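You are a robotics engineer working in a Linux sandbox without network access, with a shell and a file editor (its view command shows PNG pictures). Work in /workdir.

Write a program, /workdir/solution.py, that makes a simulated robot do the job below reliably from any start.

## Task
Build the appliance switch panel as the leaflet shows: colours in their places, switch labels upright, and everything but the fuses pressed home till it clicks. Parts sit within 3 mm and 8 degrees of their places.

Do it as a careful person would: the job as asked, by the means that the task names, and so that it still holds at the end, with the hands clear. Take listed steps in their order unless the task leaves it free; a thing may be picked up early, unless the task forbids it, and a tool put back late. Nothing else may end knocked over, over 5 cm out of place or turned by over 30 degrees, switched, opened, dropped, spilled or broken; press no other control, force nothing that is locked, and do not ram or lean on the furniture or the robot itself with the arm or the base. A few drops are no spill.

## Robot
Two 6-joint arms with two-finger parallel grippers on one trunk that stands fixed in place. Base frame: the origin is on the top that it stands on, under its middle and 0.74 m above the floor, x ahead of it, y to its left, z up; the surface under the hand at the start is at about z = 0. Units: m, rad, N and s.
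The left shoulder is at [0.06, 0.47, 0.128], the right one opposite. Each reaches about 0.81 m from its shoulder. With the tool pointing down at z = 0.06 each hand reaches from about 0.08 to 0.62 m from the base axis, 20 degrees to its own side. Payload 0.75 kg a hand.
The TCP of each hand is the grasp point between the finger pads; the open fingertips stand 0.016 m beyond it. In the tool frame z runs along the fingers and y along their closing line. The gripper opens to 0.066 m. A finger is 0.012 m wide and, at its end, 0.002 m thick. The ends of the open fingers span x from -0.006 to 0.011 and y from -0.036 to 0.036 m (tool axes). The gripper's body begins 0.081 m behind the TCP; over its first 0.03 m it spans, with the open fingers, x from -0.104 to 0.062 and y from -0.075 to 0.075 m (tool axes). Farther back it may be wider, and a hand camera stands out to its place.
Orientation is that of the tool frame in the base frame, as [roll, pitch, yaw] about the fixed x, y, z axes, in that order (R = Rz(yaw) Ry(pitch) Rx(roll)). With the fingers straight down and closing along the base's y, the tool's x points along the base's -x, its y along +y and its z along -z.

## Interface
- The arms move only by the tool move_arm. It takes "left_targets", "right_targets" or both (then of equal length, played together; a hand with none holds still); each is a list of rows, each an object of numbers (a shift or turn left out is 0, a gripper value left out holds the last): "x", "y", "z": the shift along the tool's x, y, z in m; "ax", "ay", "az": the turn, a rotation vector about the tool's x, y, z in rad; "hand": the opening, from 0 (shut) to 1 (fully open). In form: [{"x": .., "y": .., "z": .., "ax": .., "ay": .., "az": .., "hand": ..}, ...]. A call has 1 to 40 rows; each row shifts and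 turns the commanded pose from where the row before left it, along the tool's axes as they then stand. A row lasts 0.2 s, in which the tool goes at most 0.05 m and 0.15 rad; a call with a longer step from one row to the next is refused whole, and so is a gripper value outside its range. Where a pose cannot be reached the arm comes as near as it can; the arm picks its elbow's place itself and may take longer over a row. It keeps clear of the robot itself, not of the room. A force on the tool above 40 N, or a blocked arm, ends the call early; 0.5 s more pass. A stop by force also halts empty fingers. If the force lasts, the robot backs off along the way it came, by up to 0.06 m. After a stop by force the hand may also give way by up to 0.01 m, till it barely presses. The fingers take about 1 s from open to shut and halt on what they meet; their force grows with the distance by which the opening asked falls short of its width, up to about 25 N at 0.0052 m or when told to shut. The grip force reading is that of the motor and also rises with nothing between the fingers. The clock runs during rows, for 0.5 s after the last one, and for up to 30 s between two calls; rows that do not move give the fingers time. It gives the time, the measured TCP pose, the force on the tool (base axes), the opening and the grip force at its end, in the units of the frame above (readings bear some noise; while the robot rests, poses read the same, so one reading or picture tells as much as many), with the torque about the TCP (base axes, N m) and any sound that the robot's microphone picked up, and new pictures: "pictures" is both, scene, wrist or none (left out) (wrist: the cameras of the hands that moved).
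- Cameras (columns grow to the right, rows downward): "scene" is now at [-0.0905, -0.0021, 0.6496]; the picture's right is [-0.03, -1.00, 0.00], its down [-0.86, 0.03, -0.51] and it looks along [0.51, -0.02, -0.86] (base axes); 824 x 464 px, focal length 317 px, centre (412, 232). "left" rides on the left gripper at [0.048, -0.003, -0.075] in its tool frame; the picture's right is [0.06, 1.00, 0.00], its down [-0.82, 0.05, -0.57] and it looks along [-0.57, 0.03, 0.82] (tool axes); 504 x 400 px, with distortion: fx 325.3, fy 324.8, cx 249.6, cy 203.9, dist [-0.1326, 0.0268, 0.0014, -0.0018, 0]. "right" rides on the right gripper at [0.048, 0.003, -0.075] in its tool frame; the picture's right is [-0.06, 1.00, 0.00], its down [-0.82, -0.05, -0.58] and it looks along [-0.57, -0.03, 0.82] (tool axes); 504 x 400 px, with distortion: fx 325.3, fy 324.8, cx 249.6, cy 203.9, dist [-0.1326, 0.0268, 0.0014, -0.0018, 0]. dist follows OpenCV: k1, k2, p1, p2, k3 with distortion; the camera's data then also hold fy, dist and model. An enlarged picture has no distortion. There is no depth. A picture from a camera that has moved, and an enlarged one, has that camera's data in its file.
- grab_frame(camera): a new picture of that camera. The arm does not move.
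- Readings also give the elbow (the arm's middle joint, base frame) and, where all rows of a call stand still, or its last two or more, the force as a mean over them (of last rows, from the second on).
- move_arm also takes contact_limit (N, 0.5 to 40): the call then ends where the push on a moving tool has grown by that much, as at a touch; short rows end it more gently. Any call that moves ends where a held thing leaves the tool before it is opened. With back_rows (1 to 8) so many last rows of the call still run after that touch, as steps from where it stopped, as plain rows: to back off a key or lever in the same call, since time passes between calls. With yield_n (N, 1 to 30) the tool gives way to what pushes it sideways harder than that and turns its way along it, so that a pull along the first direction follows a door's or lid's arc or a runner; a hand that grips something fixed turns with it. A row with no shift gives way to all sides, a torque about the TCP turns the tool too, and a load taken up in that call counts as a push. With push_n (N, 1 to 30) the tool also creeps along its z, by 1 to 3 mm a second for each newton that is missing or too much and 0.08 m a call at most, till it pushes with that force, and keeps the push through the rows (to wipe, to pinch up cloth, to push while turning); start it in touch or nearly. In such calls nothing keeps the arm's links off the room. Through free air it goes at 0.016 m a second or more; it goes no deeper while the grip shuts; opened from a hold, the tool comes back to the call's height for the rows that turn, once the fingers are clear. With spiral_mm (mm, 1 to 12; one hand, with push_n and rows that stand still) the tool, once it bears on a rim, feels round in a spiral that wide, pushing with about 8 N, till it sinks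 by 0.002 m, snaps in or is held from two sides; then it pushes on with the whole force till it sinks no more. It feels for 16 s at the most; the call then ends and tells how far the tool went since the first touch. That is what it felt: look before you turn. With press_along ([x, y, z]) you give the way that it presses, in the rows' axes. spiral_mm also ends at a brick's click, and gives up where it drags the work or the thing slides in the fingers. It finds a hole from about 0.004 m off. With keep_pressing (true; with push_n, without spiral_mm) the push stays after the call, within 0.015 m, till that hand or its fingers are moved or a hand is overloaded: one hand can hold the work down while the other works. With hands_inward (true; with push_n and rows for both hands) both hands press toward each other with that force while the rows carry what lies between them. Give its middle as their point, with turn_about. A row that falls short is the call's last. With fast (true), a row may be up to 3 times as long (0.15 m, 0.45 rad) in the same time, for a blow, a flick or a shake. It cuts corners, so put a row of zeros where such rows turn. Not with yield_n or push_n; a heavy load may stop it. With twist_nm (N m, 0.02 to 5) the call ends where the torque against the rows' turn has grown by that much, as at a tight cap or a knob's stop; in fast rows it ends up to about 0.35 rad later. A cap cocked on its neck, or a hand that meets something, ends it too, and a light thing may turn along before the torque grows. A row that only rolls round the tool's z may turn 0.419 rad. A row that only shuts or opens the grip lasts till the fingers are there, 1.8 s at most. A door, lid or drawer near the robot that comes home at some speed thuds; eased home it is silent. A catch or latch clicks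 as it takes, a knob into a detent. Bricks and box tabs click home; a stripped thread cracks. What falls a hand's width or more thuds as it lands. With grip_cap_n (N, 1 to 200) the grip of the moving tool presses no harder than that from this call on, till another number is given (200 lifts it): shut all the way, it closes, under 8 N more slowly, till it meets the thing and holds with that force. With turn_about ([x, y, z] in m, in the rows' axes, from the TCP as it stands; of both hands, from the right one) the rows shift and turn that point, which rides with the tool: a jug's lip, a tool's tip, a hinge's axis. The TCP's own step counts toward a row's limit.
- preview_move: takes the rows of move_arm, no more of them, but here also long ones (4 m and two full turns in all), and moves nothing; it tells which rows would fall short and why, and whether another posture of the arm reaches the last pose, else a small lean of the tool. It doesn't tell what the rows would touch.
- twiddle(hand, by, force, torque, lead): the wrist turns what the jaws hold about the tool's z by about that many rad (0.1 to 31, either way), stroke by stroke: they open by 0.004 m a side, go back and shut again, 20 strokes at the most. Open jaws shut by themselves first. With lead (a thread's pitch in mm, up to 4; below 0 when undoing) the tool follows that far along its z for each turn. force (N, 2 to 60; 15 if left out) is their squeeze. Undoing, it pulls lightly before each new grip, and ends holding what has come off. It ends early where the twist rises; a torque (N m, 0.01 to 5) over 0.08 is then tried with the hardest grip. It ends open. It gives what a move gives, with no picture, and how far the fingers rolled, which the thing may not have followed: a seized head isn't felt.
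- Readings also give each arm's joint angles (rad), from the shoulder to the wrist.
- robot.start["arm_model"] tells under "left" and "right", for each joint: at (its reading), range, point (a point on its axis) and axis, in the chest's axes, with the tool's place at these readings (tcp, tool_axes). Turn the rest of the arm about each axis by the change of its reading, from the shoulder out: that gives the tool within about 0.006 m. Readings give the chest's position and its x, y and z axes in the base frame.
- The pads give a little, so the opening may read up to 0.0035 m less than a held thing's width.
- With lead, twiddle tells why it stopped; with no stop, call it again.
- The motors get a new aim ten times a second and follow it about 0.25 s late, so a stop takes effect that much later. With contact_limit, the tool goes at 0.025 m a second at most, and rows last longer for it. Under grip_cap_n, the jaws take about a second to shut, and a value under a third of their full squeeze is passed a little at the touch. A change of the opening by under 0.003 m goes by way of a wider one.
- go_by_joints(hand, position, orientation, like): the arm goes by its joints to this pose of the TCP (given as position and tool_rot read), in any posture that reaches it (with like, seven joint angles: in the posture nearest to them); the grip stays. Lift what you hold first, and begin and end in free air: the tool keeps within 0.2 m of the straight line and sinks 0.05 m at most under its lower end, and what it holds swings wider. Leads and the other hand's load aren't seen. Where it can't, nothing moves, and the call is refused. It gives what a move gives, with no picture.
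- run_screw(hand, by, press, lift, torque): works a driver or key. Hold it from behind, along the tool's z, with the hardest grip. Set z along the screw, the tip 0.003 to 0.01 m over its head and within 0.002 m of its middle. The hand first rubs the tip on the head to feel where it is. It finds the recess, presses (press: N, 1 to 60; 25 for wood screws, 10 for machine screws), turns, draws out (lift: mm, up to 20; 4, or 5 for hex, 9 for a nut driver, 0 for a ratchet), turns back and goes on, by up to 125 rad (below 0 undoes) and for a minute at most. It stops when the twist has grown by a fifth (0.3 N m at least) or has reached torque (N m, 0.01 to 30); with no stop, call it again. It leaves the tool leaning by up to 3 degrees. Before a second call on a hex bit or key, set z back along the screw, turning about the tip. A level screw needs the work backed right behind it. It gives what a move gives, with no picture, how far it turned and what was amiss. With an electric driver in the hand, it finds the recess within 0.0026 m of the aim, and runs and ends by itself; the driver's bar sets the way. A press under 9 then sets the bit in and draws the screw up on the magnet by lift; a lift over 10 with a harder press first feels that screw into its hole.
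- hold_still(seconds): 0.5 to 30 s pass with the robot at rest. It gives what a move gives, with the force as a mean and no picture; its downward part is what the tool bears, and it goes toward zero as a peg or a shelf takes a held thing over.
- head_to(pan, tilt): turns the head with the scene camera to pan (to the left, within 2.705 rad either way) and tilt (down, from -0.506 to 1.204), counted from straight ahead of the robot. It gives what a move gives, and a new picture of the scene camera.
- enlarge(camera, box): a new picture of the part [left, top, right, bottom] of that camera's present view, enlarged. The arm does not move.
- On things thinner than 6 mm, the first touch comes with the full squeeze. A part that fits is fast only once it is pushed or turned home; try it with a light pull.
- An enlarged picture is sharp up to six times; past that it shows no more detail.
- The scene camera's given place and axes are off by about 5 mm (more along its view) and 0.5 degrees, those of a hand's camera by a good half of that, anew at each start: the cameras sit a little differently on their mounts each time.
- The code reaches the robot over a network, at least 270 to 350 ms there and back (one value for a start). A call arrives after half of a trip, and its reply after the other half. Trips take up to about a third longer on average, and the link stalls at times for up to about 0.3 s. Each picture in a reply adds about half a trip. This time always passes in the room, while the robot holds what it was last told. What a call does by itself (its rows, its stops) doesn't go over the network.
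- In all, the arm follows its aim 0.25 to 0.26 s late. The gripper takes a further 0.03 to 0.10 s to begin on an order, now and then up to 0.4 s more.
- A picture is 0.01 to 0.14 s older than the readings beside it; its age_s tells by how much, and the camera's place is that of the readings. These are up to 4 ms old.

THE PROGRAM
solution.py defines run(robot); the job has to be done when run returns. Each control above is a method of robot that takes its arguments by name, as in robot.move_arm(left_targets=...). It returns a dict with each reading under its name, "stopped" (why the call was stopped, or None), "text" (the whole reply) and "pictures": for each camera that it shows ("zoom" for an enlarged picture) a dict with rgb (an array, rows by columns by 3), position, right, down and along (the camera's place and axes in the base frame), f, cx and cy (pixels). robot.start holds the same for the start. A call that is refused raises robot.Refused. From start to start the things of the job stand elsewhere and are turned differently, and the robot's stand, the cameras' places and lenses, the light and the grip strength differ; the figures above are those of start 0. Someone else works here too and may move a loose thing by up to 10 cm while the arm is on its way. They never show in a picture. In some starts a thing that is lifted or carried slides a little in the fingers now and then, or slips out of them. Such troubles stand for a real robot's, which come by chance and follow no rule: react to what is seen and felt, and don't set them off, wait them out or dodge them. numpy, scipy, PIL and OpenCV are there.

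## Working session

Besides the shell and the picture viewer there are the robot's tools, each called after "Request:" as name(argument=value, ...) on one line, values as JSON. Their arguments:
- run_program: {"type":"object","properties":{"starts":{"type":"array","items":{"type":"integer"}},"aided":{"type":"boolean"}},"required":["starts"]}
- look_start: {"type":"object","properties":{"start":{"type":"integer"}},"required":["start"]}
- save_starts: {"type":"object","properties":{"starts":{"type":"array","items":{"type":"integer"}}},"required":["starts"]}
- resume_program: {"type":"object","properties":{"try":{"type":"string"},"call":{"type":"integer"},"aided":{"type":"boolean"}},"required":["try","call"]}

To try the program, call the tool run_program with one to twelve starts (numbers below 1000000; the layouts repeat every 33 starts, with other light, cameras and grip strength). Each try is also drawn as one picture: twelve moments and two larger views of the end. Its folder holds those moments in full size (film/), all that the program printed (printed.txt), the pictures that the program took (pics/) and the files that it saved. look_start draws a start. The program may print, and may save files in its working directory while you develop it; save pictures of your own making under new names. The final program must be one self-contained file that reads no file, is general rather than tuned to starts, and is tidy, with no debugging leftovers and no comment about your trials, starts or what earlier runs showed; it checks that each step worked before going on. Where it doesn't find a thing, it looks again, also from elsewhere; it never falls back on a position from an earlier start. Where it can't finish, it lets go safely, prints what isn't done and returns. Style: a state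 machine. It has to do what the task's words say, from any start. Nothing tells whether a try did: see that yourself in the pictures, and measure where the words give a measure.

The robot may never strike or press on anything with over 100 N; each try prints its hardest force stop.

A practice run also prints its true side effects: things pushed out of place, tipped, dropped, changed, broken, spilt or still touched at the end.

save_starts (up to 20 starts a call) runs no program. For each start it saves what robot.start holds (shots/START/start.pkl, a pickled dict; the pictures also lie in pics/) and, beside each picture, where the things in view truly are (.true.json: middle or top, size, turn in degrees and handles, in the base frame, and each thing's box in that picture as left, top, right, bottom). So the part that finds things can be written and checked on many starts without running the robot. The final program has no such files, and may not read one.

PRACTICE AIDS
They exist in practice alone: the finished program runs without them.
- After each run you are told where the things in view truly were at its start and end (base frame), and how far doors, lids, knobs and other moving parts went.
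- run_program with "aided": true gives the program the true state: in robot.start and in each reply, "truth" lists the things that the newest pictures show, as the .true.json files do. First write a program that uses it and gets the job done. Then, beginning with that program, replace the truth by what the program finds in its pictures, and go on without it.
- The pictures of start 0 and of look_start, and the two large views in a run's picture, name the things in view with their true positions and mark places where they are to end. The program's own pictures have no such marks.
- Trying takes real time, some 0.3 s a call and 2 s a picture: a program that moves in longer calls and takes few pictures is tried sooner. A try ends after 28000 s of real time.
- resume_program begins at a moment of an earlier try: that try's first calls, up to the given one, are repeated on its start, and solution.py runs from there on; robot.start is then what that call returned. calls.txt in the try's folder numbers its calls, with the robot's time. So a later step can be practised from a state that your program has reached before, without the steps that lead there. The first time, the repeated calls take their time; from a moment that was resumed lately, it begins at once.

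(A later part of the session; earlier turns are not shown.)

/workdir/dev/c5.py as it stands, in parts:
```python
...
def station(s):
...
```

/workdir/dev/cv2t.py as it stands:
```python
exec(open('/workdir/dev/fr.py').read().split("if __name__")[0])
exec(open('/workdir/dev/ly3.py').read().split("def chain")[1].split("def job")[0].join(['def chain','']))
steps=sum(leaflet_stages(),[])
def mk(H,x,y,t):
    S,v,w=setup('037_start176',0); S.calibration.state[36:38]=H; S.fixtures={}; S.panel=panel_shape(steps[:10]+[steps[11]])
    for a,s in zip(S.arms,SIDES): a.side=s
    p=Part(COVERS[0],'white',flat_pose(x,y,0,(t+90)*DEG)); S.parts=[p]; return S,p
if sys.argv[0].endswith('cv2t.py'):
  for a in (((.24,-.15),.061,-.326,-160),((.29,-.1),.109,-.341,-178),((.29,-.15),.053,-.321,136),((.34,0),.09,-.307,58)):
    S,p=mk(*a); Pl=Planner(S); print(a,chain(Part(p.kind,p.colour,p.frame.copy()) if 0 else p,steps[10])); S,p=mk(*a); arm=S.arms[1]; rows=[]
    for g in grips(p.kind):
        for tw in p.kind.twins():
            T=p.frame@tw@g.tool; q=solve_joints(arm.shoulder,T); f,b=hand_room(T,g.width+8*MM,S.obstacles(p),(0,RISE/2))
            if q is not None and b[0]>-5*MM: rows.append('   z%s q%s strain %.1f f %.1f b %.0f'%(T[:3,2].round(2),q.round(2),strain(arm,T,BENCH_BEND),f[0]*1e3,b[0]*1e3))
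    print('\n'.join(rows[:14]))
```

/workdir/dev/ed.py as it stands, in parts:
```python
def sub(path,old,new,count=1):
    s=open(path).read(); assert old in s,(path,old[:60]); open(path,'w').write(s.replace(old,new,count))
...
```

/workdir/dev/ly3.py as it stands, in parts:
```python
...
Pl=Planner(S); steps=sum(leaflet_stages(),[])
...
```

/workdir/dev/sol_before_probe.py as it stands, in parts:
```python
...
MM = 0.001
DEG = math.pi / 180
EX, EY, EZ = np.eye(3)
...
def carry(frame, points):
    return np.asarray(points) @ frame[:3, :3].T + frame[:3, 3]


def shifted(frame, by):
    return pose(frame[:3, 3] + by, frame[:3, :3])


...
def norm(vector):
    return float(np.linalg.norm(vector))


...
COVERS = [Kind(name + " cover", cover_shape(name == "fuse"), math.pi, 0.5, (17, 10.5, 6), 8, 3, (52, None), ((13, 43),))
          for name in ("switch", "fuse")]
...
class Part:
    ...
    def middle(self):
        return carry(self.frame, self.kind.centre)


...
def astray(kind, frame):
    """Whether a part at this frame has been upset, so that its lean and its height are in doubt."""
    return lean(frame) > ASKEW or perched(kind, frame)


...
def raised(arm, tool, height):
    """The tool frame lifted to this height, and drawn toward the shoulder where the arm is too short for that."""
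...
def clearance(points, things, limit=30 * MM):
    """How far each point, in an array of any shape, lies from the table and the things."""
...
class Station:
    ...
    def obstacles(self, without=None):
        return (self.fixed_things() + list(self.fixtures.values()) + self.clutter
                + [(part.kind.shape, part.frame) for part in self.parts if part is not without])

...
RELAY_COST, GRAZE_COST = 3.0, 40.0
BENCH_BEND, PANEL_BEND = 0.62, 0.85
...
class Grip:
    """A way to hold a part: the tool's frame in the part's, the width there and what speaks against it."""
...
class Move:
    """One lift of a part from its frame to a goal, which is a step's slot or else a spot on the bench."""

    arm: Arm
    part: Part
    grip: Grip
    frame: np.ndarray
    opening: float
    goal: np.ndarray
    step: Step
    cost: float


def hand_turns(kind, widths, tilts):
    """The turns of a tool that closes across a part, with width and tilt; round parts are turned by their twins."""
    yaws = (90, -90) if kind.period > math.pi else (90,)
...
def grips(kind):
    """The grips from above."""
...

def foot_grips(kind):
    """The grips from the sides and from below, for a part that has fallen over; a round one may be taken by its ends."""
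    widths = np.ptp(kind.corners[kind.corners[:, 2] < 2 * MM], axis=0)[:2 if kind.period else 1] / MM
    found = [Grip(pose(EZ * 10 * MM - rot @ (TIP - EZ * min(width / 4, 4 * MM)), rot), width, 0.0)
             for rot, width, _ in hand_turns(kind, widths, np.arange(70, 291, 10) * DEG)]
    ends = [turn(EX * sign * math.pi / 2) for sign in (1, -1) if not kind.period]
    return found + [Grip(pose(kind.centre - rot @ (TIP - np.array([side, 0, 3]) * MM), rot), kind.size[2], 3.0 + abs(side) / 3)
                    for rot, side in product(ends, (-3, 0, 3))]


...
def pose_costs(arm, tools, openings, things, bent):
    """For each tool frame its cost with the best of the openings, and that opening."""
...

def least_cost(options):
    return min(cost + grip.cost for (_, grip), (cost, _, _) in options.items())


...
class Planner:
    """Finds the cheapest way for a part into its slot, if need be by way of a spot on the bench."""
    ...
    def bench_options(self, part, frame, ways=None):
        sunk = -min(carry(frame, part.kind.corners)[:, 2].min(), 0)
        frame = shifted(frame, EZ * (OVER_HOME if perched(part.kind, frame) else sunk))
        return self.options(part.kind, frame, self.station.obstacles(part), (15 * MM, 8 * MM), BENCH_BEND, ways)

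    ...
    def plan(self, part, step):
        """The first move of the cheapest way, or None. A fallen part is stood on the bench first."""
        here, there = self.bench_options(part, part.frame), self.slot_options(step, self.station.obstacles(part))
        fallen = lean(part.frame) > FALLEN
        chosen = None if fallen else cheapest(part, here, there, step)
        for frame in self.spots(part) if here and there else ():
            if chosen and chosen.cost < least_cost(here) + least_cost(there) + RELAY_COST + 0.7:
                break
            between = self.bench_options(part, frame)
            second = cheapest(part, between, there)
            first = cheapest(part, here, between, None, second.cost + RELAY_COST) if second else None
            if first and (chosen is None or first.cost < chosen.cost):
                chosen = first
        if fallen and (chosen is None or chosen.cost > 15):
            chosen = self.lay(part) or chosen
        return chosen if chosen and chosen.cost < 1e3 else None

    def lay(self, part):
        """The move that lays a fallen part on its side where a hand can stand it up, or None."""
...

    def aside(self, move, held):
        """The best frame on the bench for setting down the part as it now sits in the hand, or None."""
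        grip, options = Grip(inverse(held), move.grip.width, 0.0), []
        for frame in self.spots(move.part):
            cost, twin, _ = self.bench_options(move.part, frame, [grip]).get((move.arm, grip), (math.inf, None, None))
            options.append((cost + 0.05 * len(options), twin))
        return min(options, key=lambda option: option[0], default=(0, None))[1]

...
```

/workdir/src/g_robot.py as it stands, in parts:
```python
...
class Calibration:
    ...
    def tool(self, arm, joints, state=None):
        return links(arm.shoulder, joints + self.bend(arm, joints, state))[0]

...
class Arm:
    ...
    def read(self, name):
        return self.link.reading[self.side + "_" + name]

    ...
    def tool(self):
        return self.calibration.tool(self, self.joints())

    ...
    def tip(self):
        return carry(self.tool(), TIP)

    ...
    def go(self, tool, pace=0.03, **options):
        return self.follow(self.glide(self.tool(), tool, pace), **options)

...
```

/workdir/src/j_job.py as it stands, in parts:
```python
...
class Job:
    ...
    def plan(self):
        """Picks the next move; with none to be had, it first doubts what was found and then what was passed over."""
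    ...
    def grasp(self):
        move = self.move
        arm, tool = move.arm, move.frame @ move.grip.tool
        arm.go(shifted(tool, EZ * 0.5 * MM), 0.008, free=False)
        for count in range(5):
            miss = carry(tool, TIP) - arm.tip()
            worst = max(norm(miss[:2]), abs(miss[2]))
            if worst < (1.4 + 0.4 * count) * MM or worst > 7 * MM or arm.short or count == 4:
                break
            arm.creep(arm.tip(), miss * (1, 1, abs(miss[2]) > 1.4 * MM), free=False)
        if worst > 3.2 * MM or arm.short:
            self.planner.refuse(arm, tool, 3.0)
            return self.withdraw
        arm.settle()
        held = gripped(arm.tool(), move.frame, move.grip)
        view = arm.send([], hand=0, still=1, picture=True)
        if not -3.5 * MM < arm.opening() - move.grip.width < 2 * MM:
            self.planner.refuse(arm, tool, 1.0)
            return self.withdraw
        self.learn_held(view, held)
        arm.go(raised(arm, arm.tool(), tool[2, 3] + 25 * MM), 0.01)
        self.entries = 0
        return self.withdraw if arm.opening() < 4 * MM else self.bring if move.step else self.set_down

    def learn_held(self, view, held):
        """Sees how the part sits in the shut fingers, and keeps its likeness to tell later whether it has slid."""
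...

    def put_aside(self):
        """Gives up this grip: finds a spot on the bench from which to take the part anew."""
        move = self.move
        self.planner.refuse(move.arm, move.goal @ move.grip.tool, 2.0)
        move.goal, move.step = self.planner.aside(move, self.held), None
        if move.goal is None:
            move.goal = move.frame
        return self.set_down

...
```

View /workdir/dev/m.png

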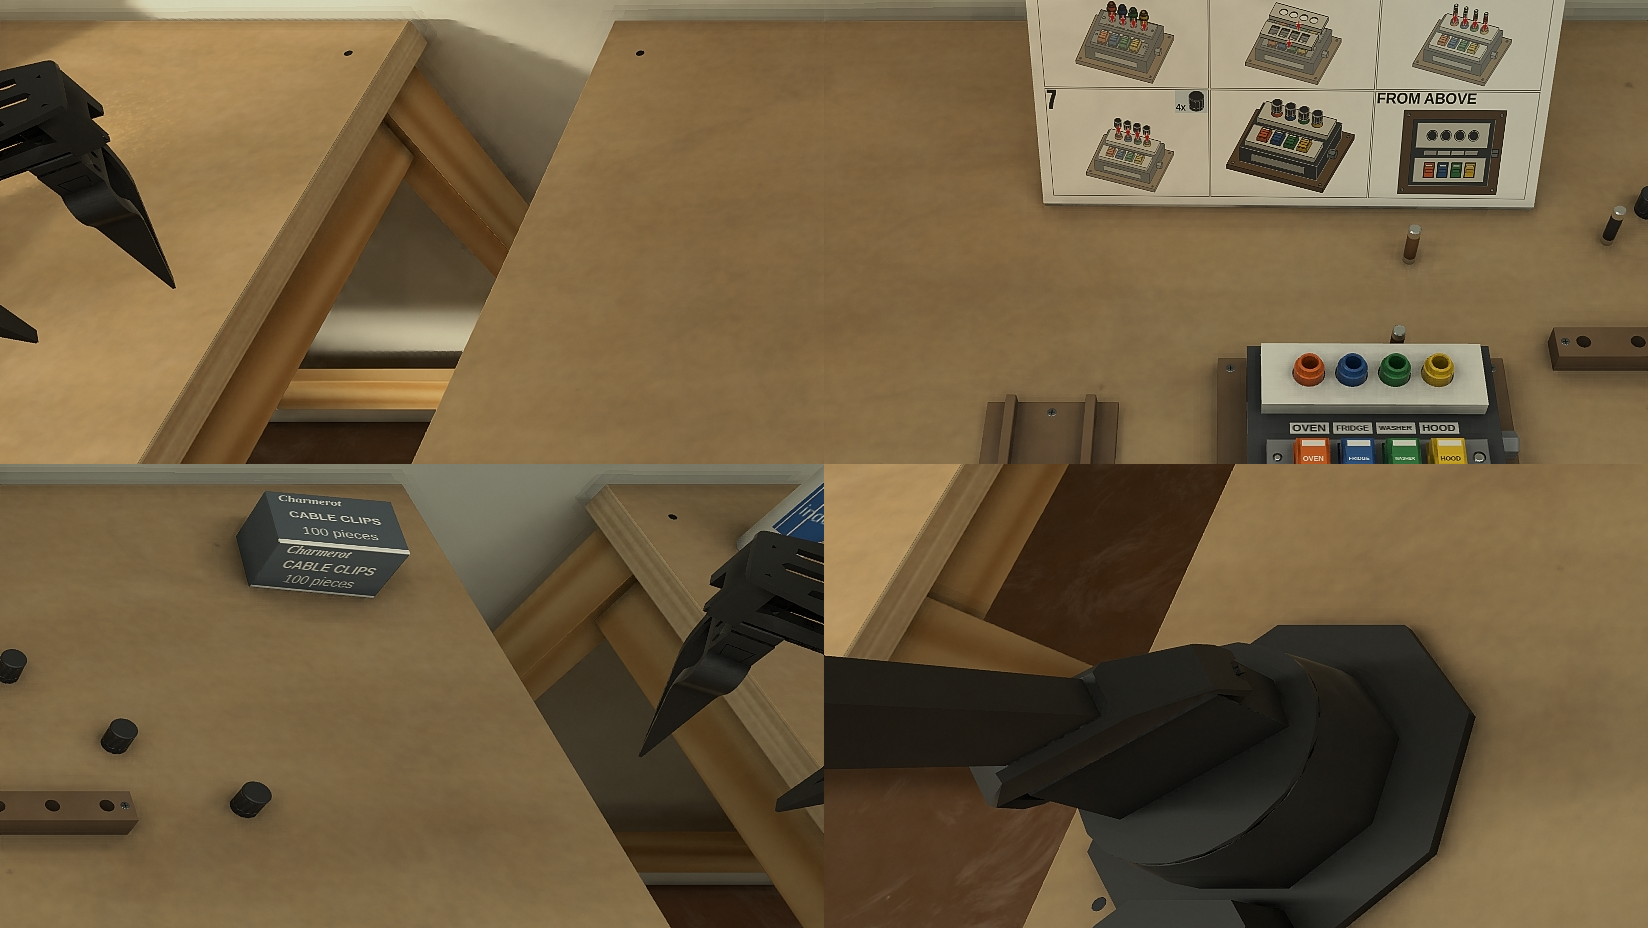

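```bash
cd /workdir; sed -e "s/right hand would fall short: //; s/the arm would meet the robot's body; //; s/no clear posture reaches the last pose from here//" runs/040_start29/printed.txt | cut -c1-260; sed -n 20,48p src/e_kinds.py; grep -n "def cover_shape" -A16 src/d_parts.py
```

```text
cover 0.061 -0.326 -160
 z [-0.8 -0.3 -0.6] x [-0.5 -0.2  0.8] q [0.9 0.3 2.4 0.4 1.3 0.2] st 2.7 f 2.0 b -10 27 every row is in reach
 z [ 0.8  0.3 -0.6] x [0.5 0.2 0.8] q [ 2.7  0.1  2.7 -0.7  1.2 -0.2] st 3.0 f -3.1 b -13 21 row 20, 21 (row 20: short by 0.064 m and 0.0 rad; )
 z [-0.7 -0.3 -0.6] x [-0.6 -0.2  0.8] q [0.9 0.2 2.5 0.4 1.3 0.2] st 1.1 f 1.9 b 4 26 every row is in reach
 z [ 0.7  0.3 -0.6] x [0.6 0.2 0.8] q [ 2.6  0.1  2.7 -0.7  1.1 -0.3] st 1.5 f -3.4 b -14 21 row 20, 21 (row 20: short by 0.038 m and 0.0 rad; )
 z [-0.7 -0.2 -0.7] x [-0.7 -0.2  0.7] q [0.9 0.1 2.5 0.4 1.2 0.3] st 0.3 f 1.8 b 17 26 row 25, 26 (row 25: short by 0.009 m and 0.0 rad; another posture of the arm reaches the last pose)
 z [ 0.7  0.2 -0.7] x [0.7 0.2 0.7] q [ 2.6 -0.   2.8 -0.7  1.1 -0.4] st 0.7 f -4.0 b -16 30 row 29, 30 (row 29: short by 0.059 m and 0.0 rad; )
 z [-0.6 -0.2 -0.8] x [-0.7 -0.3  0.6] q [1.  0.1 2.5 0.4 1.2 0.3] st 0.0 f 1.8 b 30 26 row 24, 25, 26 (row 24: short by 0.006 m and 0.0 rad; ; it does with the tool turned by [-0.192, -0.07, 0.175] rad about the base axes)
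 z [ 0.6  0.2 -0.8] x [0.7 0.3 0.6] q [ 2.5 -0.1  2.8 -0.7  1.  -0.5] st 0.5 f -3.3 b -15 30 row 29, 30 (row 29: short by 0.057 m and 0.0 rad; )
 z [-0.5 -0.2 -0.8] x [-0.8 -0.3  0.6] q [ 1.  -0.   2.6  0.4  1.1  0.4] st 0.0 f 1.5 b 30 27 row 25, 26, 27 (row 25: short by 0.009 m and 0.0 rad; ; it does with the tool turned by [-0.209, -0.07, 0.157] rad about the base axes)
 z [ 0.5  0.2 -0.8] x [0.8 0.3 0.6] q [ 2.4 -0.2  2.8 -0.6  1.  -0.6] st 0.6 f -2.7 b -16 29 row 28, 29 (row 28: short by 0.057 m and 0.0 rad; )
 z [-0.5 -0.2 -0.9] x [-0.8 -0.3  0.5] q [ 1.1 -0.1  2.6  0.4  1.1  0.5] st 0.1 f 0.6 b 24 27 row 25, 26, 27 (row 25: short by 0.01 m and 0.0 rad; ; it does with the tool turned by [-0.209, -0.07, 0.14] rad about the base axes)
 z [ 0.5  0.2 -0.9] x [0.8 0.3 0.5] q [ 2.3 -0.3  2.8 -0.6  0.9 -0.7] st 0.6 f -2.1 b -14 29 row 28, 29 (row 28: short by 0.057 m and 0.0 rad; )
 z [-0.4 -0.1 -0.9] x [-0.8 -0.3  0.4] q [ 1.1 -0.2  2.6  0.3  1.   0.5] st 0.1 f -0.2 b 18 27 row 24, 25, 26, 27 (row 24: short by 0.014 m and 0.0 rad; ; it does with the tool turned by [-0.227, -0.087, 0.105] rad about the base axes)
 z [ 0.4  0.1 -0.9] x [0.8 0.3 0.4] q [ 2.2 -0.4  2.8 -0.5  0.9 -0.9] st 0.6 f -1.5 b -13 28 row 27, 28 (row 27: short by 0.058 m and 0.0 rad; )
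 z [-0.3 -0.1 -0.9] x [-0.9 -0.3  0.3] q [ 1.2 -0.2  2.7  0.3  1.   0.6] st 0.2 f -0.5 b 11 27 row 24, 25, 26, 27 (row 24: short by 0.016 m and 0.0 rad; ; it does with the tool turned by [-0.227, -0.087, 0.087] rad about the base axes)
 z [ 0.3  0.1 -0.9] x [0.9 0.3 0.3] q [ 2.1 -0.4  2.8 -0.5  0.9 -1.1] st 0.7 f -0.9 b -14 28 row 27, 28 (row 27: short by 0.059 m and 0.0 rad; )
 z [-0.2 -0.1 -1. ] x [-0.9 -0.3  0.3] q [ 1.2 -0.3  2.7  0.2  0.9  0.7] st 0.3 f -0.5 b 5 27 row 24, 25, 26, 27 (row 24: short by 0.019 m and 0.0 rad; ; it does with the tool turned by [-0.227, 0.105, 0.052] rad about the base axes)
 z [ 0.2  0.1 -1. ] x [0.9 0.3 0.3] q [ 2.  -0.5  2.8 -0.4  0.8 -1.3] st 0.7 f -0.4 b -16 27 row 26, 27 (row 26: short by 0.058 m and 0.0 rad; )
 z [-0.2 -0.1 -1. ] x [-0.9 -0.3  0.2] q [ 1.3 -0.3  2.7  0.2  0.9  0.8] st 0.3 f -0.4 b 0 27 row 24, 25, 26, 27 (row 24: short by 0.023 m and 0.0 rad; ; it does with the tool turned by [-0.489, -0.175, 0.087] rad about the base axes)
 z [ 0.2  0.1 -1. ] x [0.9 0.3 0.2] q [ 1.9 -0.5  2.8 -0.2  0.8 -1.5] st 0.7 f -0.4 b -15 27 row 26, 27 (row 26: short by 0.058 m and 0.0 rad; )
 z [-0.1 -0.  -1. ] x [-0.9 -0.3  0.1] q [ 1.4 -0.4  2.7  0.1  0.8  1. ] st 0.4 f -0.3 b -4 27 row 24, 25, 26, 27 (row 24: short by 0.024 m and 0.0 rad; ; it does with the tool turned by [-0.489, -0.175, 0.052] rad about the base axes)
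 z [ 0.1  0.  -1. ] x [0.9 0.3 0.1] q [ 1.7 -0.5  2.8 -0.1  0.8 -1.7] st 0.7 f -0.6 b -14 26 row 25, 26 (row 25: short by 0.057 m and 0.0 rad; )
 z [ 0.  0. -1.] x [-0.9 -0.3  0. ] q [ 1.5 -0.4  2.8  0.   0.8  1.2] st 0.5 f -0.1 b -8 27 row 24, 25, 26, 27 (row 24: short by 0.026 m and 0.0 rad; ; it does with the tool turned by [-0.471, 0.227, 0.0] rad about the base axes)
 z [ 0.  0. -1.] x [0.9 0.3 0. ] q [ 1.6 -0.5  2.8  0.   0.8 -1.9] st 0.6 f -0.8 b -12 26 row 25, 26 (row 25: short by 0.055 m and 0.0 rad; )
 z [ 0.1  0.  -1. ] x [-0.9 -0.3 -0.1] q [ 1.7 -0.5  2.8 -0.1  0.8  1.4] st 0.6 f 0.1 b -13 27 row 24, 25, 26, 27 (row 24: short by 0.026 m and 0.0 rad; )
 z [-0.1 -0.  -1. ] x [ 0.9  0.3 -0.1] q [ 1.5 -0.4  2.8  0.1  0.8 -2.1] st 0.6 f -1.0 b -8 26 row 25, 26 (row 25: short by 0.055 m and 0.0 rad; ; it does with the tool turned by [-0.471, 0.227, 0.035] rad about the base axes)
 z [ 0.2  0.1 -1. ] x [-0.9 -0.3 -0.2] q [ 1.8 -0.5  2.8 -0.2  0.8  1.6] st 0.7 f 0.3 b -14 27 row 24, 25, 26, 27 (row 24: short by 0.027 m and 0.0 rad; )
 z [-0.2 -0.1 -1. ] x [ 0.9  0.3 -0.2] q [ 1.4 -0.4  2.7  0.2  0.9 -2.2] st 0.6 f -1.1 b -4 27 row 26, 27 (row 26: short by 0.061 m and 0.0 rad; ; it does with the tool turned by [-0.489, -0.175, 0.087] rad about the base axes)
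 z [ 0.2  0.1 -1. ] x [-0.9 -0.3 -0.3] q [ 1.9 -0.5  2.8 -0.4  0.8  1.8] st 0.7 f 0.2 b -16 27 row 24, 25, 26, 27 (row 24: short by 0.028 m and 0.0 rad; )
 z [-0.2 -0.1 -1. ] x [ 0.9  0.3 -0.3] q [ 1.3 -0.3  2.7  0.3  0.9 -2.4] st 0.5 f -1.2 b 1 27 row 26, 27 (row 26: short by 0.058 m and 0.0 rad; ; it does with the tool turned by [-0.471, -0.175, 0.14] rad about the base axes)
 z [ 0.3  0.1 -0.9] x [-0.9 -0.3 -0.3] q [ 2.1 -0.4  2.8 -0.5  0.9  2. ] st 0.8 f -0.2 b -16 27 row 24, 25, 26, 27 (row 24: short by 0.028 m and 0.0 rad; )
 z [-0.3 -0.1 -0.9] x [ 0.9  0.3 -0.3] q [ 1.2 -0.3  2.7  0.3  1.  -2.5] st 0.5 f -0.7 b 5 28 row 27, 28 (row 27: short by 0.052 m and 0.0 rad; ; it does with the tool turned by [-0.227, 0.122, 0.07] rad about the base axes)
 z [ 0.4  0.1 -0.9] x [-0.8 -0.3 -0.4] q [ 2.2 -0.4  2.8 -0.5  0.9  2.2] st 0.8 f -0.6 b -14 27 row 24, 25, 26, 27 (row 24: short by 0.029 m and 0.0 rad; )
 z [-0.4 -0.1 -0.9] x [ 0.8  0.3 -0.4] q [ 1.1 -0.2  2.6  0.3  1.  -2.6] st 0.5 f 0.4 b 12 28 row 27, 28 (row 27: short by 0.047 m and 0.0 rad; ; it does with the tool turned by [-0.227, -0.087, 0.105] rad about the base axes)
 z [ 0.5  0.2 -0.9] x [-0.8 -0.3 -0.5] q [ 2.3 -0.3  2.8 -0.6  1.   2.4] st 0.9 f -1.0 b -13 27 row 24, 25, 26, 27 (row 24: short by 0.029 m and 0.0 rad; )
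 z [-0.5 -0.2 -0.9] x [ 0.8  0.3 -0.5] q [ 1.1 -0.1  2.6  0.4  1.1 -2.7] st 0.4 f 1.1 b 19 29 row 28, 29 (row 28: short by 0.041 m and 0.0 rad; ; it does with the tool turned by [-0.209, -0.07, 0.122] rad about the base axes)
 z [ 0.5  0.2 -0.8] x [-0.8 -0.3 -0.6] q [ 2.4 -0.2  2.8 -0.7  1.   2.5] st 0.9 f -1.5 b -15 27 row 24, 25, 26, 27 (row 24: short by 0.029 m and 0.0 rad; )
 z [-0.5 -0.2 -0.8] x [ 0.8  0.3 -0.6] q [ 1.  -0.1  2.6  0.4  1.1 -2.7] st 0.4 f 1.1 b 26 30 row 29, 30 (row 29: short by 0.027 m and 0.0 rad; ; it does with the tool turned by [-0.087, -0.227, 0.105] rad about the base axes)
 z [ 0.6  0.2 -0.8] x [-0.7 -0.3 -0.6] q [ 2.5 -0.2  2.8 -0.7  1.1  2.6] st 0.9 f -2.0 b -15 27 row 24, 25, 26, 27 (row 24: short by 0.031 m and 0.0 rad; )
 z [-0.6 -0.2 -0.8] x [ 0.7  0.3 -0.6] q [ 1.   0.   2.5  0.4  1.2 -2.8] st 0.4 f 1.2 b 30 30 row 29, 30 (row 29: short by 0.008 m and 0.0 rad; ; it does with the tool turned by [-0.07, -0.227, 0.122] rad about the base axes)
 z [ 0.7  0.2 -0.7] x [-0.7 -0.2 -0.7] q [ 2.5 -0.1  2.8 -0.7  1.1  2.7] st 1.1 f -2.5 b -15 27 row 24, 25, 26, 27 (row 24: short by 0.031 m and 0.0 rad; )
 z [-0.7 -0.2 -0.7] x [ 0.7  0.2 -0.7] q [ 0.9  0.1  2.5  0.4  1.2 -2.8] st 0.7 f 1.3 b 28 21 row 21 (row 21: short by 0.032 m and 0.0 rad; ; it does with the tool turned by [-0.052, -0.227, 0.122] rad about the base axes)
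 z [ 0.7  0.3 -0.6] x [-0.6 -0.2 -0.8] q [ 2.6  0.   2.8 -0.7  1.1  2.8] st 1.9 f -3.0 b -15 28 row 25, 26, 27, 28 (row 25: short by 0.032 m and 0.0 rad; )
cover 0.109 -0.341 -178
 z [-0.8 -0.  -0.6] x [-0.6 -0.   0.8] q [0.5 0.3 2.4 0.4 1.4 0.2] st 2.7 f -2.0 b -10 25 row 21, 22, 23, 24, 25 (row 21: short by 0.013 m and 0.0 rad; ; it does with the tool turned by [-0.297, -0.017, 0.436] rad about the base axes)
 z [ 0.8  0.  -0.6] x [0.6 0.  0.8] q [ 2.4  0.1  2.7 -0.7  1.2 -0.2] st 3.1 f -3.1 b -21 30 row 28, 29, 30 (row 28: short by 0.013 m and 0.0 rad; )
 z [-0.8 -0.  -0.6] x [-0.6 -0.   0.8] q [0.6 0.2 2.5 0.4 1.3 0.2] st 1.1 f -2.0 b 4 24 row 21, 22, 23, 24 (row 21: short by 0.03 m and 0.0 rad; ; it does with the tool turned by [-0.332, -0.017, 0.401] rad about the base axes)
 z [ 0.8  0.  -0.6] x [0.6 0.  0.8] q [ 2.3  0.   2.8 -0.7  1.1 -0.3] st 1.6 f -3.4 b -22 29 row 28, 29 (row 28: short by 0.06 m and 0.0 rad; )
 z [-0.7 -0.  -0.7] x [-0.7 -0.   0.7] q [0.6 0.1 2.5 0.4 1.2 0.3] st 0.3 f -1.9 b 17 24 row 21, 22, 23, 24 (row 21: short by 0.03 m and 0.0 rad; ; it does with the tool turned by [-0.367, -0.017, 0.367] rad about the base axes)
 z [ 0.7  0.  -0.7] x [0.7 0.  0.7] q [ 2.3 -0.1  2.8 -0.7  1.1 -0.4] st 0.8 f -4.0 b -23 28 row 27, 28 (row 27: short by 0.059 m and 0.0 rad; )
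 z [-0.6 -0.  -0.8] x [-0.8 -0.   0.6] q [0.6 0.1 2.5 0.4 1.2 0.3] st 0.0 f -1.8 b 30 24 row 21, 22, 23, 24 (row 21: short by 0.03 m and 0.0 rad; )
 z [ 0.6  0.  -0.8] x [0.8 0.  0.6] q [ 2.2 -0.2  2.8 -0.7  1.  -0.5] st 0.6 f -3.3 b -22 28 row 27, 28 (row 27: short by 0.059 m and 0.0 rad; )
 z [-0.6 -0.  -0.8] x [-0.8 -0.   0.6] q [ 0.7 -0.   2.6  0.4  1.1  0.4] st 0.0 f -1.7 b 30 24 row 21, 22, 23, 24 (row 21: short by 0.03 m and 0.0 rad; )
 z [ 0.6  0.  -0.8] x [0.8 0.  0.6] q [ 2.1 -0.2  2.8 -0.6  1.  -0.6] st 0.7 f -2.9 b -23 27 row 26, 27 (row 26: short by 0.059 m and 0.0 rad; )
 z [-0.5 -0.  -0.9] x [-0.9 -0.   0.5] q [ 0.7 -0.1  2.6  0.3  1.1  0.4] st 0.1 f -1.7 b 23 24 row 21, 22, 23, 24 (row 21: short by 0.031 m and 0.0 rad; )
 z [ 0.5  0.  -0.9] x [0.9 0.  0.5] q [ 2.  -0.3  2.8 -0.6  1.  -0.7] st 0.7 f -3.0 b -22 27 row 26, 27 (row 26: short by 0.058 m and 0.0 rad; )
 z [-0.4 -0.  -0.9] x [-0.9 -0.   0.4] q [ 0.8 -0.2  2.6  0.3  1.   0.5] st 0.1 f -2.2 b 16 24 row 21, 22, 23, 24 (row 21: short by 0.031 m and 0.0 rad; )
 z [ 0.4  0.  -0.9] x [0.9 0.  0.4] q [ 1.9 -0.4  2.8 -0.5  0.9 -0.9] st 0.7 f -3.1 b -21 26 row 25, 26 (row 25: short by 0.059 m and 0.0 rad; )
 z [-0.3 -0.  -0.9] x [-0.9 -0.   0.3] q [ 0.8 -0.2  2.7  0.3  1.   0.6] st 0.2 f -2.7 b 9 24 row 21, 22, 23, 24 (row 21: short by 0.031 m and 0.0 rad; )
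 z [ 0.3  0.  -0.9] x [0.9 0.  0.3] q [ 1.8 -0.5  2.8 -0.5  0.9 -1.1] st 0.8 f -3.3 b -22 26 row 25, 26 (row 25: short by 0.059 m and 0.0 rad; )
 z [-0.3 -0.  -1. ] x [-1.  -0.   0.3] q [ 0.9 -0.3  2.7  0.2  0.9  0.7] st 0.3 f -3.3 b 2 24 row 21, 22, 23, 24 (row 21: short by 0.031 m and 0.0 rad; )
 z [ 0.3  0.  -1. ] x [1.  0.  0.3] q [ 1.6 -0.5  2.8 -0.3  0.8 -1.3] st 0.8 f -3.4 b -23 25 row 24, 25 (row 24: short by 0.059 m and 0.0 rad; )
 z [-0.2 -0.  -1. ] x [-1.  -0.   0.2] q [ 1.  -0.4  2.7  0.2  0.9  0.8] st 0.4 f -3.7 b -4 24 row 21, 22, 23, 24 (row 21: short by 0.031 m and 0.0 rad; )
 z [ 0.2  0.  -1. ] x [1.  0.  0.2] q [ 1.5 -0.5  2.8 -0.2  0.8 -1.5] st 0.8 f -3.3 b -23 25 row 24, 25 (row 24: short by 0.059 m and 0.0 rad; )
 z [-0.1 -0.  -1. ] x [-1.  -0.   0.1] q [ 1.1 -0.4  2.8  0.1  0.8  1. ] st 0.5 f -4.0 b -9 24 row 21, 22, 23, 24 (row 21: short by 0.031 m and 0.0 rad; )
 z [ 0.1  0.  -1. ] x [1.  0.  0.1] q [ 1.4 -0.5  2.8 -0.1  0.8 -1.7] st 0.7 f -3.2 b -21 24 row 23, 24 (row 23: short by 0.06 m and 0.0 rad; )
 z [ 0.  0. -1.] x [-1. -0.  0.] q [ 1.2 -0.5  2.8  0.   0.8  1.1] st 0.6 f -3.0 b -13 24 row 21, 22, 23, 24 (row 21: short by 0.031 m and 0.0 rad; )
 z [ 0.  0. -1.] x [1. 0. 0.] q [ 1.2 -0.5  2.8  0.   0.8 -1.9] st 0.7 f -3.0 b -18 24 row 23, 24 (row 23: short by 0.059 m and 0.0 rad; )
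 z [ 0.1  0.  -1. ] x [-1.  -0.  -0.1] q [ 1.3 -0.5  2.8 -0.1  0.8  1.4] st 0.7 f -3.0 b -19 24 row 21, 22, 23, 24 (row 21: short by 0.031 m and 0.0 rad; )
 z [-0.1 -0.  -1. ] x [ 1.   0.  -0.1] q [ 1.1 -0.4  2.8  0.1  0.9 -2.1] st 0.7 f -3.9 b -13 24 row 23, 24 (row 23: short by 0.059 m and 0.0 rad; )
 z [ 0.2  0.  -1. ] x [-1.  -0.  -0.2] q [ 1.4 -0.5  2.8 -0.2  0.8  1.6] st 0.7 f -2.8 b -21 25 row 22, 23, 24, 25 (row 22: short by 0.031 m and 0.0 rad; )
 z [-0.2 -0.  -1. ] x [ 1.   0.  -0.2] q [ 1.  -0.4  2.7  0.2  0.9 -2.3] st 0.6 f -3.6 b -8 25 row 24, 25 (row 24: short by 0.059 m and 0.0 rad; )
 z [ 0.3  0.  -1. ] x [-1.  -0.  -0.3] q [ 1.6 -0.5  2.8 -0.3  0.8  1.8] st 0.8 f -2.7 b -23 25 row 22, 23, 24, 25 (row 22: short by 0.032 m and 0.0 rad; )
 z [-0.3 -0.  -1. ] x [ 1.   0.  -0.3] q [ 0.9 -0.3  2.7  0.2  0.9 -2.4] st 0.6 f -2.9 b -3 25 row 24, 25 (row 24: short by 0.059 m and 0.0 rad; )
 z [ 0.3  0.  -0.9] x [-0.9 -0.  -0.3] q [ 1.7 -0.5  2.8 -0.5  0.9  2. ] st 0.9 f -2.6 b -23 25 row 22, 23, 24, 25 (row 22: short by 0.032 m and 0.0 rad; )
 z [-0.3 -0.  -0.9] x [ 0.9  0.  -0.3] q [ 0.8 -0.3  2.7  0.3  1.  -2.5] st 0.5 f -2.3 b 3 26 row 25, 26 (row 25: short by 0.059 m and 0.0 rad; )
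 z [ 0.4  0.  -0.9] x [-0.9 -0.  -0.4] q [ 1.9 -0.4  2.8 -0.5  0.9  2.2] st 0.9 f -2.5 b -22 25 row 22, 23, 24, 25 (row 22: short by 0.032 m and 0.0 rad; )
 z [-0.4 -0.  -0.9] x [ 0.9  0.  -0.4] q [ 0.8 -0.2  2.6  0.3  1.1 -2.6] st 0.5 f -2.2 b 10 27 row 26, 27 (row 26: short by 0.059 m and 0.0 rad; )
 z [ 0.5  0.  -0.9] x [-0.9 -0.  -0.5] q [ 2.  -0.4  2.8 -0.6  1.   2.4] st 1.0 f -2.3 b -21 25 row 22, 23, 24, 25 (row 22: short by 0.032 m and 0.0 rad; )
 z [-0.5 -0.  -0.9] x [ 0.9  0.  -0.5] q [ 0.7 -0.1  2.6  0.4  1.1 -2.7] st 0.5 f -2.3 b 17 27 row 26, 27 (row 26: short by 0.06 m and 0.0 rad; )
 z [ 0.6  0.  -0.8] x [-0.8 -0.  -0.6] q [ 2.1 -0.3  2.8 -0.6  1.   2.5] st 1.0 f -2.3 b -22 25 row 22, 23, 24, 25 (row 22: short by 0.032 m and 0.0 rad; )
 z [-0.6 -0.  -0.8] x [ 0.8  0.  -0.6] q [ 0.7 -0.1  2.6  0.4  1.1 -2.8] st 0.4 f -2.4 b 25 28 row 27, 28 (row 27: short by 0.059 m and 0.0 rad; )
 z [ 0.6  0.  -0.8] x [-0.8 -0.  -0.6] q [ 2.2 -0.2  2.8 -0.7  1.1  2.6] st 1.0 f -2.2 b -22 25 row 22, 23, 24, 25 (row 22: short by 0.032 m and 0.0 rad; )
 z [-0.6 -0.  -0.8] x [ 0.8  0.  -0.6] q [ 0.6  0.   2.5  0.4  1.2 -2.8] st 0.4 f -2.4 b 30 28 row 27, 28 (row 27: short by 0.059 m and 0.0 rad; )
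 z [ 0.7  0.  -0.7] x [-0.7 -0.  -0.7] q [ 2.2 -0.1  2.8 -0.7  1.1  2.7] st 1.2 f -2.5 b -22 25 row 22, 23, 24, 25 (row 22: short by 0.033 m and 0.0 rad; )
 z [ 0.8  0.  -0.6] x [-0.6 -0.  -0.8] q [ 2.3 -0.   2.8 -0.7  1.1  2.8] st 2.0 f -3.0 b -23 25 row 22, 23, 24, 25 (row 22: short by 0.031 m and 0.0 rad; )
        self.corners = np.vstack(self.shape.corners)
        self.size = np.ptp(self.corners, axis=0)
        self.centre = EZ * self.size[2] / 2
        self.long = self.size[1] > 0.1
        self.berth = 0.175 + norm(self.size[:2]) / 2 if self.long else 0.0

    def alike(self):
        """The kinds that it may be mistaken for, itself included."""
        return next((kinds for kinds in (YOKES, COVERS) if self in kinds), [self])

    def turns(self, step):
        """The yaws at which it looks different."""
        return np.arange(0, self.period - 1e-6, step) if self.period else np.zeros(1)

    def twins(self):
        """Turns about its axis that change nothing."""
        return [flat_pose(0, 0, 0, yaw) for yaw in np.arange(0, 2 * math.pi - 1e-6, self.period or 15 * DEG)]


YOKES = [Kind(name + " yoke", yoke_shape(name == "fuse"), 2 * math.pi, 0, (11, 11, 6), 4.5, 0, (46, None), ((8, 38),))
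         for name in ("switch", "fuse")]
COVERS = [Kind(name + " cover", cover_shape(name == "fuse"), math.pi, 0.5, (17, 10.5, 6), 8, 3, (52, None), ((13, 43),))
          for name in ("switch", "fuse")]
SWITCH = Kind("switch", switch_shape(), 2 * math.pi, -14, (22, 22, 14), 32, 27.3, (32.2, 22.1), ((24, 33.8), (35, 28.4)))
BARREL = Kind("barrel", barrel_shape(), 0, -14, (22, 22, 15), 32, 27.3, (21, None), ((24, 22.6), (36, 17.2)))
FUSE = Kind("fuse", fuse_shape(), 0, 1, (26, 26, 18), 31, 25, (10, None), ((38, 3),), True)
CAP = Kind("cap", cap_shape(), 0, 22, (19, 5.5, 3.8), 13, 7, (22, None), ((20, 13),), True)

CIRCUITS = ("orange", "blue", "green", "yellow")
42:def cover_shape(fused):
43-    shape = Shape(2.0)
44-    shape.tier((52, 156), 0, 13)
45-    for y in SLOTS:
46-        if fused:
47-            shape.ring((0, y, 13), 22.6, bright=1)
48-        else:
49-            shape.rect((0, y, 13), (32.9, 23.1), bright=1)
50-    return shape
51-
52-
53-def barrel_shape():
54-    shape = Shape(1.0)
55-    shape.tier(18, 0, 22, 1.3, None)
56-    shape.tier(26, 22, 24, 0.4, 0.4)
57-    shape.tier(21, 24, 36, None, 0.8)
58-    shape.tier(16, 36, 41, None, 0.75)
```

```bash
cd /workdir; python3 - <<'E'
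exec(open('/workdir/dev/ed.py').read())
sub(P,'''    step: Step
    cost: float


def hand_turns''','''    step: Step
    cost: float
    dragged: bool = False


def hand_turns''')
sub(P,'''def foot_grips(kind):''','''def end_grips(kind):
    """The grips on either end of a long part, which serve for dragging it."""
    return [Grip(shifted(grip.tool, EY * sign * (kind.size[1] / 2 - 16 * MM)), grip.width, grip.cost)
            for grip, sign in product(grips(kind), (1, -1))]


def foot_grips(kind):''')
sub(P,'''def least_cost(options):''','''def crowding(arm, point):
    """What speaks against a point near the arm's own foot, which the robot gives a wide berth."""
    return max(0, 0.22 - norm((point - arm.shoulder)[:2])) / (10 * MM)


def least_cost(options):''')
sub(P,'''            chosen = self.lay(part) or chosen
''','''            chosen = self.lay(part) or chosen
        elif part.kind in COVERS and not astray(part.kind, part.frame) and (chosen is None or chosen.cost > GRAZE_COST):
            chosen = self.drag(part) or chosen
''')
sub(P,'''    def aside(self, move, held):''','''    def drag(self, part):
        """The move that drags a long part by its end to where a hand can take it by its middle, or None."""
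        things, moves = self.station.obstacles(part), []
        body = np.array(list(product(np.linspace(-0.5, 0.5, 5), np.linspace(-0.5, 0.5, 13), (0.5,)))) * part.kind.size
        holds = sorted(((cost + grip.cost + crowding(arm, carry(twin @ grip.tool, -EZ * 0.09)), arm, grip, twin, opening)
                        for (arm, grip), (cost, twin, opening) in self.bench_options(
                            part, part.frame, end_grips(part.kind)).items() if cost < GRAZE_COST), key=lambda hold: hold[0])
        for angle, far in product(np.arange(-90, 91, 15) * DEG, (0.04, 0.07)) if holds else ():
            shift = far * np.array([math.cos(angle), math.sin(angle), 0])
            shifts, frame = np.linspace(0, 1, 6)[:, None] * shift, shifted(part.frame, shift)
            rooms = clearance(carry(part.frame, body) + shifts[:, None], things).min(1)
            if abs(frame[1, 3]) > max(abs(part.frame[1, 3]), 0.5) or rooms.min() < min(rooms[0], 8 * MM) - 0.5 * MM:
                continue
            onward = self.bench_options(part, frame)
            for cost, arm, grip, twin, opening in holds[:3] if onward else ():
                tools = [shifted(twin @ grip.tool, share) for share in shifts]
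                cost += pose_costs(arm, tools, [opening], things, BENCH_BEND)[0].max() + least_cost(onward)
                cost += crowding(arm, frame[:3, 3]) - rooms[-1] / (3 * MM)
                moves.append(Move(arm, part, grip, twin, opening, shifted(twin, shift), None, cost, True))
        return min((move for move in moves if np.isfinite(move.cost)), key=lambda move: move.cost, default=None)

    def aside(self, move, held):''')
sub(J,'''        self.learn_held(view, held)
        arm.go(raised(arm, arm.tool(), tool[2, 3] + 25 * MM), 0.01)
''','''        self.learn_held(view, held)
        if move.dragged:
            return self.drag
        arm.go(raised(arm, arm.tool(), tool[2, 3] + 25 * MM), 0.01)
''')
sub(J,'''    def put_aside(self):''','''    def drag(self):
        """Slides the part along the bench, away from what keeps the hand off its middle."""
        move = self.move
        arm, start = move.arm, move.arm.tip()
        arm.go(shifted(arm.tool(), (move.goal - move.frame)[:3, 3] * (1, 1, 0) + EZ * 3 * MM), 0.005, free=False, still=2)
        move.part.frame = shifted(move.frame, (arm.tip() - start) * (1, 1, 0))
        return self.withdraw

    def put_aside(self):''')
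E
cat > dev/cv3t.py <<'E'
exec(open('/workdir/dev/cv2t.py').read().split("if sys.argv")[0])
import time
for a in (((.24,-.15),.061,-.326,-160),((.29,-.1),.109,-.341,-178),((.29,-.1),.06,-.33,180),((.29,-.1),.2,-.47,90),((.29,-.1),.16,.37,45),((.29,-.1),.06,.33,0)):
    S,p=mk(*a); Pl=Planner(S); t=time.time(); m=Pl.plan(p,steps[10])
    if m:
        T=m.frame@m.grip.tool; print(a,'drag',m.dragged,m.arm.side,'cost %.1f'%m.cost,'tcp',T[:3,3].round(3),'z',T[:3,2].round(2),'x',T[:3,0].round(2),'goal',m.goal[:3,3].round(3),'%.1fs'%(time.time()-t))
        if m.dragged:
            p.frame=m.goal; m=Pl.plan(p,steps[10]); print('    then',m.dragged,m.arm.side,m.step,'%.1f'%m.cost)
    else: print(a,None)
E
python3 dev/cv3t.py; grep -n "def audit" -A32 src/j_job.py; grep -n "def astray" -B8 -A6 src/*.py; grep -n "def go" -A8 src/g_robot.py
```

```text
((0.24, -0.15), 0.061, -0.326, -160) drag False right cost 10.8 tcp [ 0.072 -0.322  0.016] z [-0.6  -0.22 -0.77] x [-0.72 -0.26  0.64] goal [0.28  0.045 0.   ] 0.4s
((0.29, -0.1), 0.109, -0.341, -178) drag True right cost 0.6 tcp [ 0.181 -0.338  0.018] z [-0.5  -0.02 -0.87] x [-0.87 -0.03  0.5 ] goal [ 0.144 -0.28   0.   ] 0.6s
    then False right white switch cover 0.3
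((0.29, -0.1), 0.06, -0.33, 180) drag True right cost 3.3 tcp [-0.007 -0.33   0.021] z [ 0.57 -0.   -0.82] x [-0.82  0.   -0.57] goal [ 0.06 -0.26  0.  ] 0.5s
    then False right white switch cover 0.3
((0.29, -0.1), 0.2, -0.47, 90) drag True right cost 3.3 tcp [ 0.2   -0.403  0.021] z [-0.   -0.57 -0.82] x [ 0.    0.82 -0.57] goal [ 0.27 -0.47  0.  ] 0.5s
    then False right white switch cover 0.3
((0.29, -0.1), 0.16, 0.37, 45) drag True left cost 3.1 tcp [0.207 0.417 0.021] z [-0.41 -0.41 -0.82] x [ 0.58  0.58 -0.57] goal [0.209 0.321 0.   ] 0.6s
    then False left white switch cover 1.2
((0.29, -0.1), 0.06, 0.33, 0) drag True left cost 3.3 tcp [-0.007  0.33   0.021] z [ 0.57 -0.   -0.82] x [-0.82  0.   -0.57] goal [0.06 0.26 0.  ] 0.5s
    then False left white switch cover 1.2
551:    def audit(self):
552-        """Every pop must have been made good by a snap; else the parts that may be loose are gone over.
553-
554-        What can't be made good now is tried again, more widely, when the last part is in."""
555-        step, popped = self.move.step, self.link.heard["pop"] > self.pops
556-        if step:
557-            self.origin = self.origin if self.mends else step.place
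558-            self.jarred = self.jarred | {step.place} if popped else self.jarred - {step.place}
559-        if self.remedy and popped:
560-            self.mends[self.remedy] -= 1.0
561-        self.pops, self.remedy = self.link.heard["pop"], None
562-        self.doubts, bound = (self.doubts, 4.0) if self.pending() else (0, 7.0)
563-        while self.link.catches() < self.due():
564-            ways = [(cost + self.mends[step, loosen], step, loosen) for cost, step, loosen in self.remedies()]
565-            cost, step, loosen = min(ways, key=lambda way: way[0])
566-            if cost > bound:
567-                break
568-            self.mends[step, loosen] += 1.5
569-            move = self.planner.revisit(step, self.built)
570-            if move:
571-                self.move, self.remedy, self.panel, self.presses = move, (step, loosen), self.station.housing(), 0
572-                self.slot = inverse(self.panel) @ shifted(move.goal, -EZ * OVER_HOME)
573-                tool = move.goal @ move.grip.tool
574-                view = self.station.travel(move.arm, shifted(tool, EZ * (self.panel[2, 3] + 68 * MM - tool[2, 3])), 0.03,
575-                                           hand=move.opening, still=1, picture=True)
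576-                self.see_slot(view, self.home())
577-                return self.loosen if loosen else self.hover
578-        self.doubts += self.due() - self.link.catches()
579-        self.mends, self.jarred = Counter(), set()
580-        return self.survey
581-
582-    def loosen(self):
583-        """Grips a part of the panel and nudges it to and fro till its catch lets go, and that of a barrel under a cap."""
src/f_finder.py-12-    return ((points[..., :2] > BENCH[0]) & (points[..., :2] < BENCH[1])).all(-1)
src/f_finder.py-13-
src/f_finder.py-14-
src/f_finder.py-15-def perched(kind, frame):
src/f_finder.py-16-    """Whether a part at this frame rests on the housing."""
src/f_finder.py-17-    return bool(carry(frame, kind.corners)[:, 2].min() > 2 * RACK_TOP * MM)
src/f_finder.py-18-
src/f_finder.py-19-
src/f_finder.py:20:def astray(kind, frame):
src/f_finder.py-21-    """Whether a part at this frame has been upset, so that its lean and its height are in doubt."""
src/f_finder.py-22-    return lean(frame) > ASKEW or perched(kind, frame)
src/f_finder.py-23-
src/f_finder.py-24-
src/f_finder.py-25-def resting(kind, rot):
src/f_finder.py-26-    """The pose of a part, turned by rot, that touches the ground and has its middle over the origin."""
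198:    def go(self, tool, pace=0.03, **options):
199-        return self.follow(self.glide(self.tool(), tool, pace), **options)
200-
201-    def follow(self, frames, **options):
202-        path = [self.joints()]
203-        for frame in frames:
204-            path.append(self.readings_for(frame, path[-1][5]))
205-        return self.steer(path[1:], **options)
206-
```

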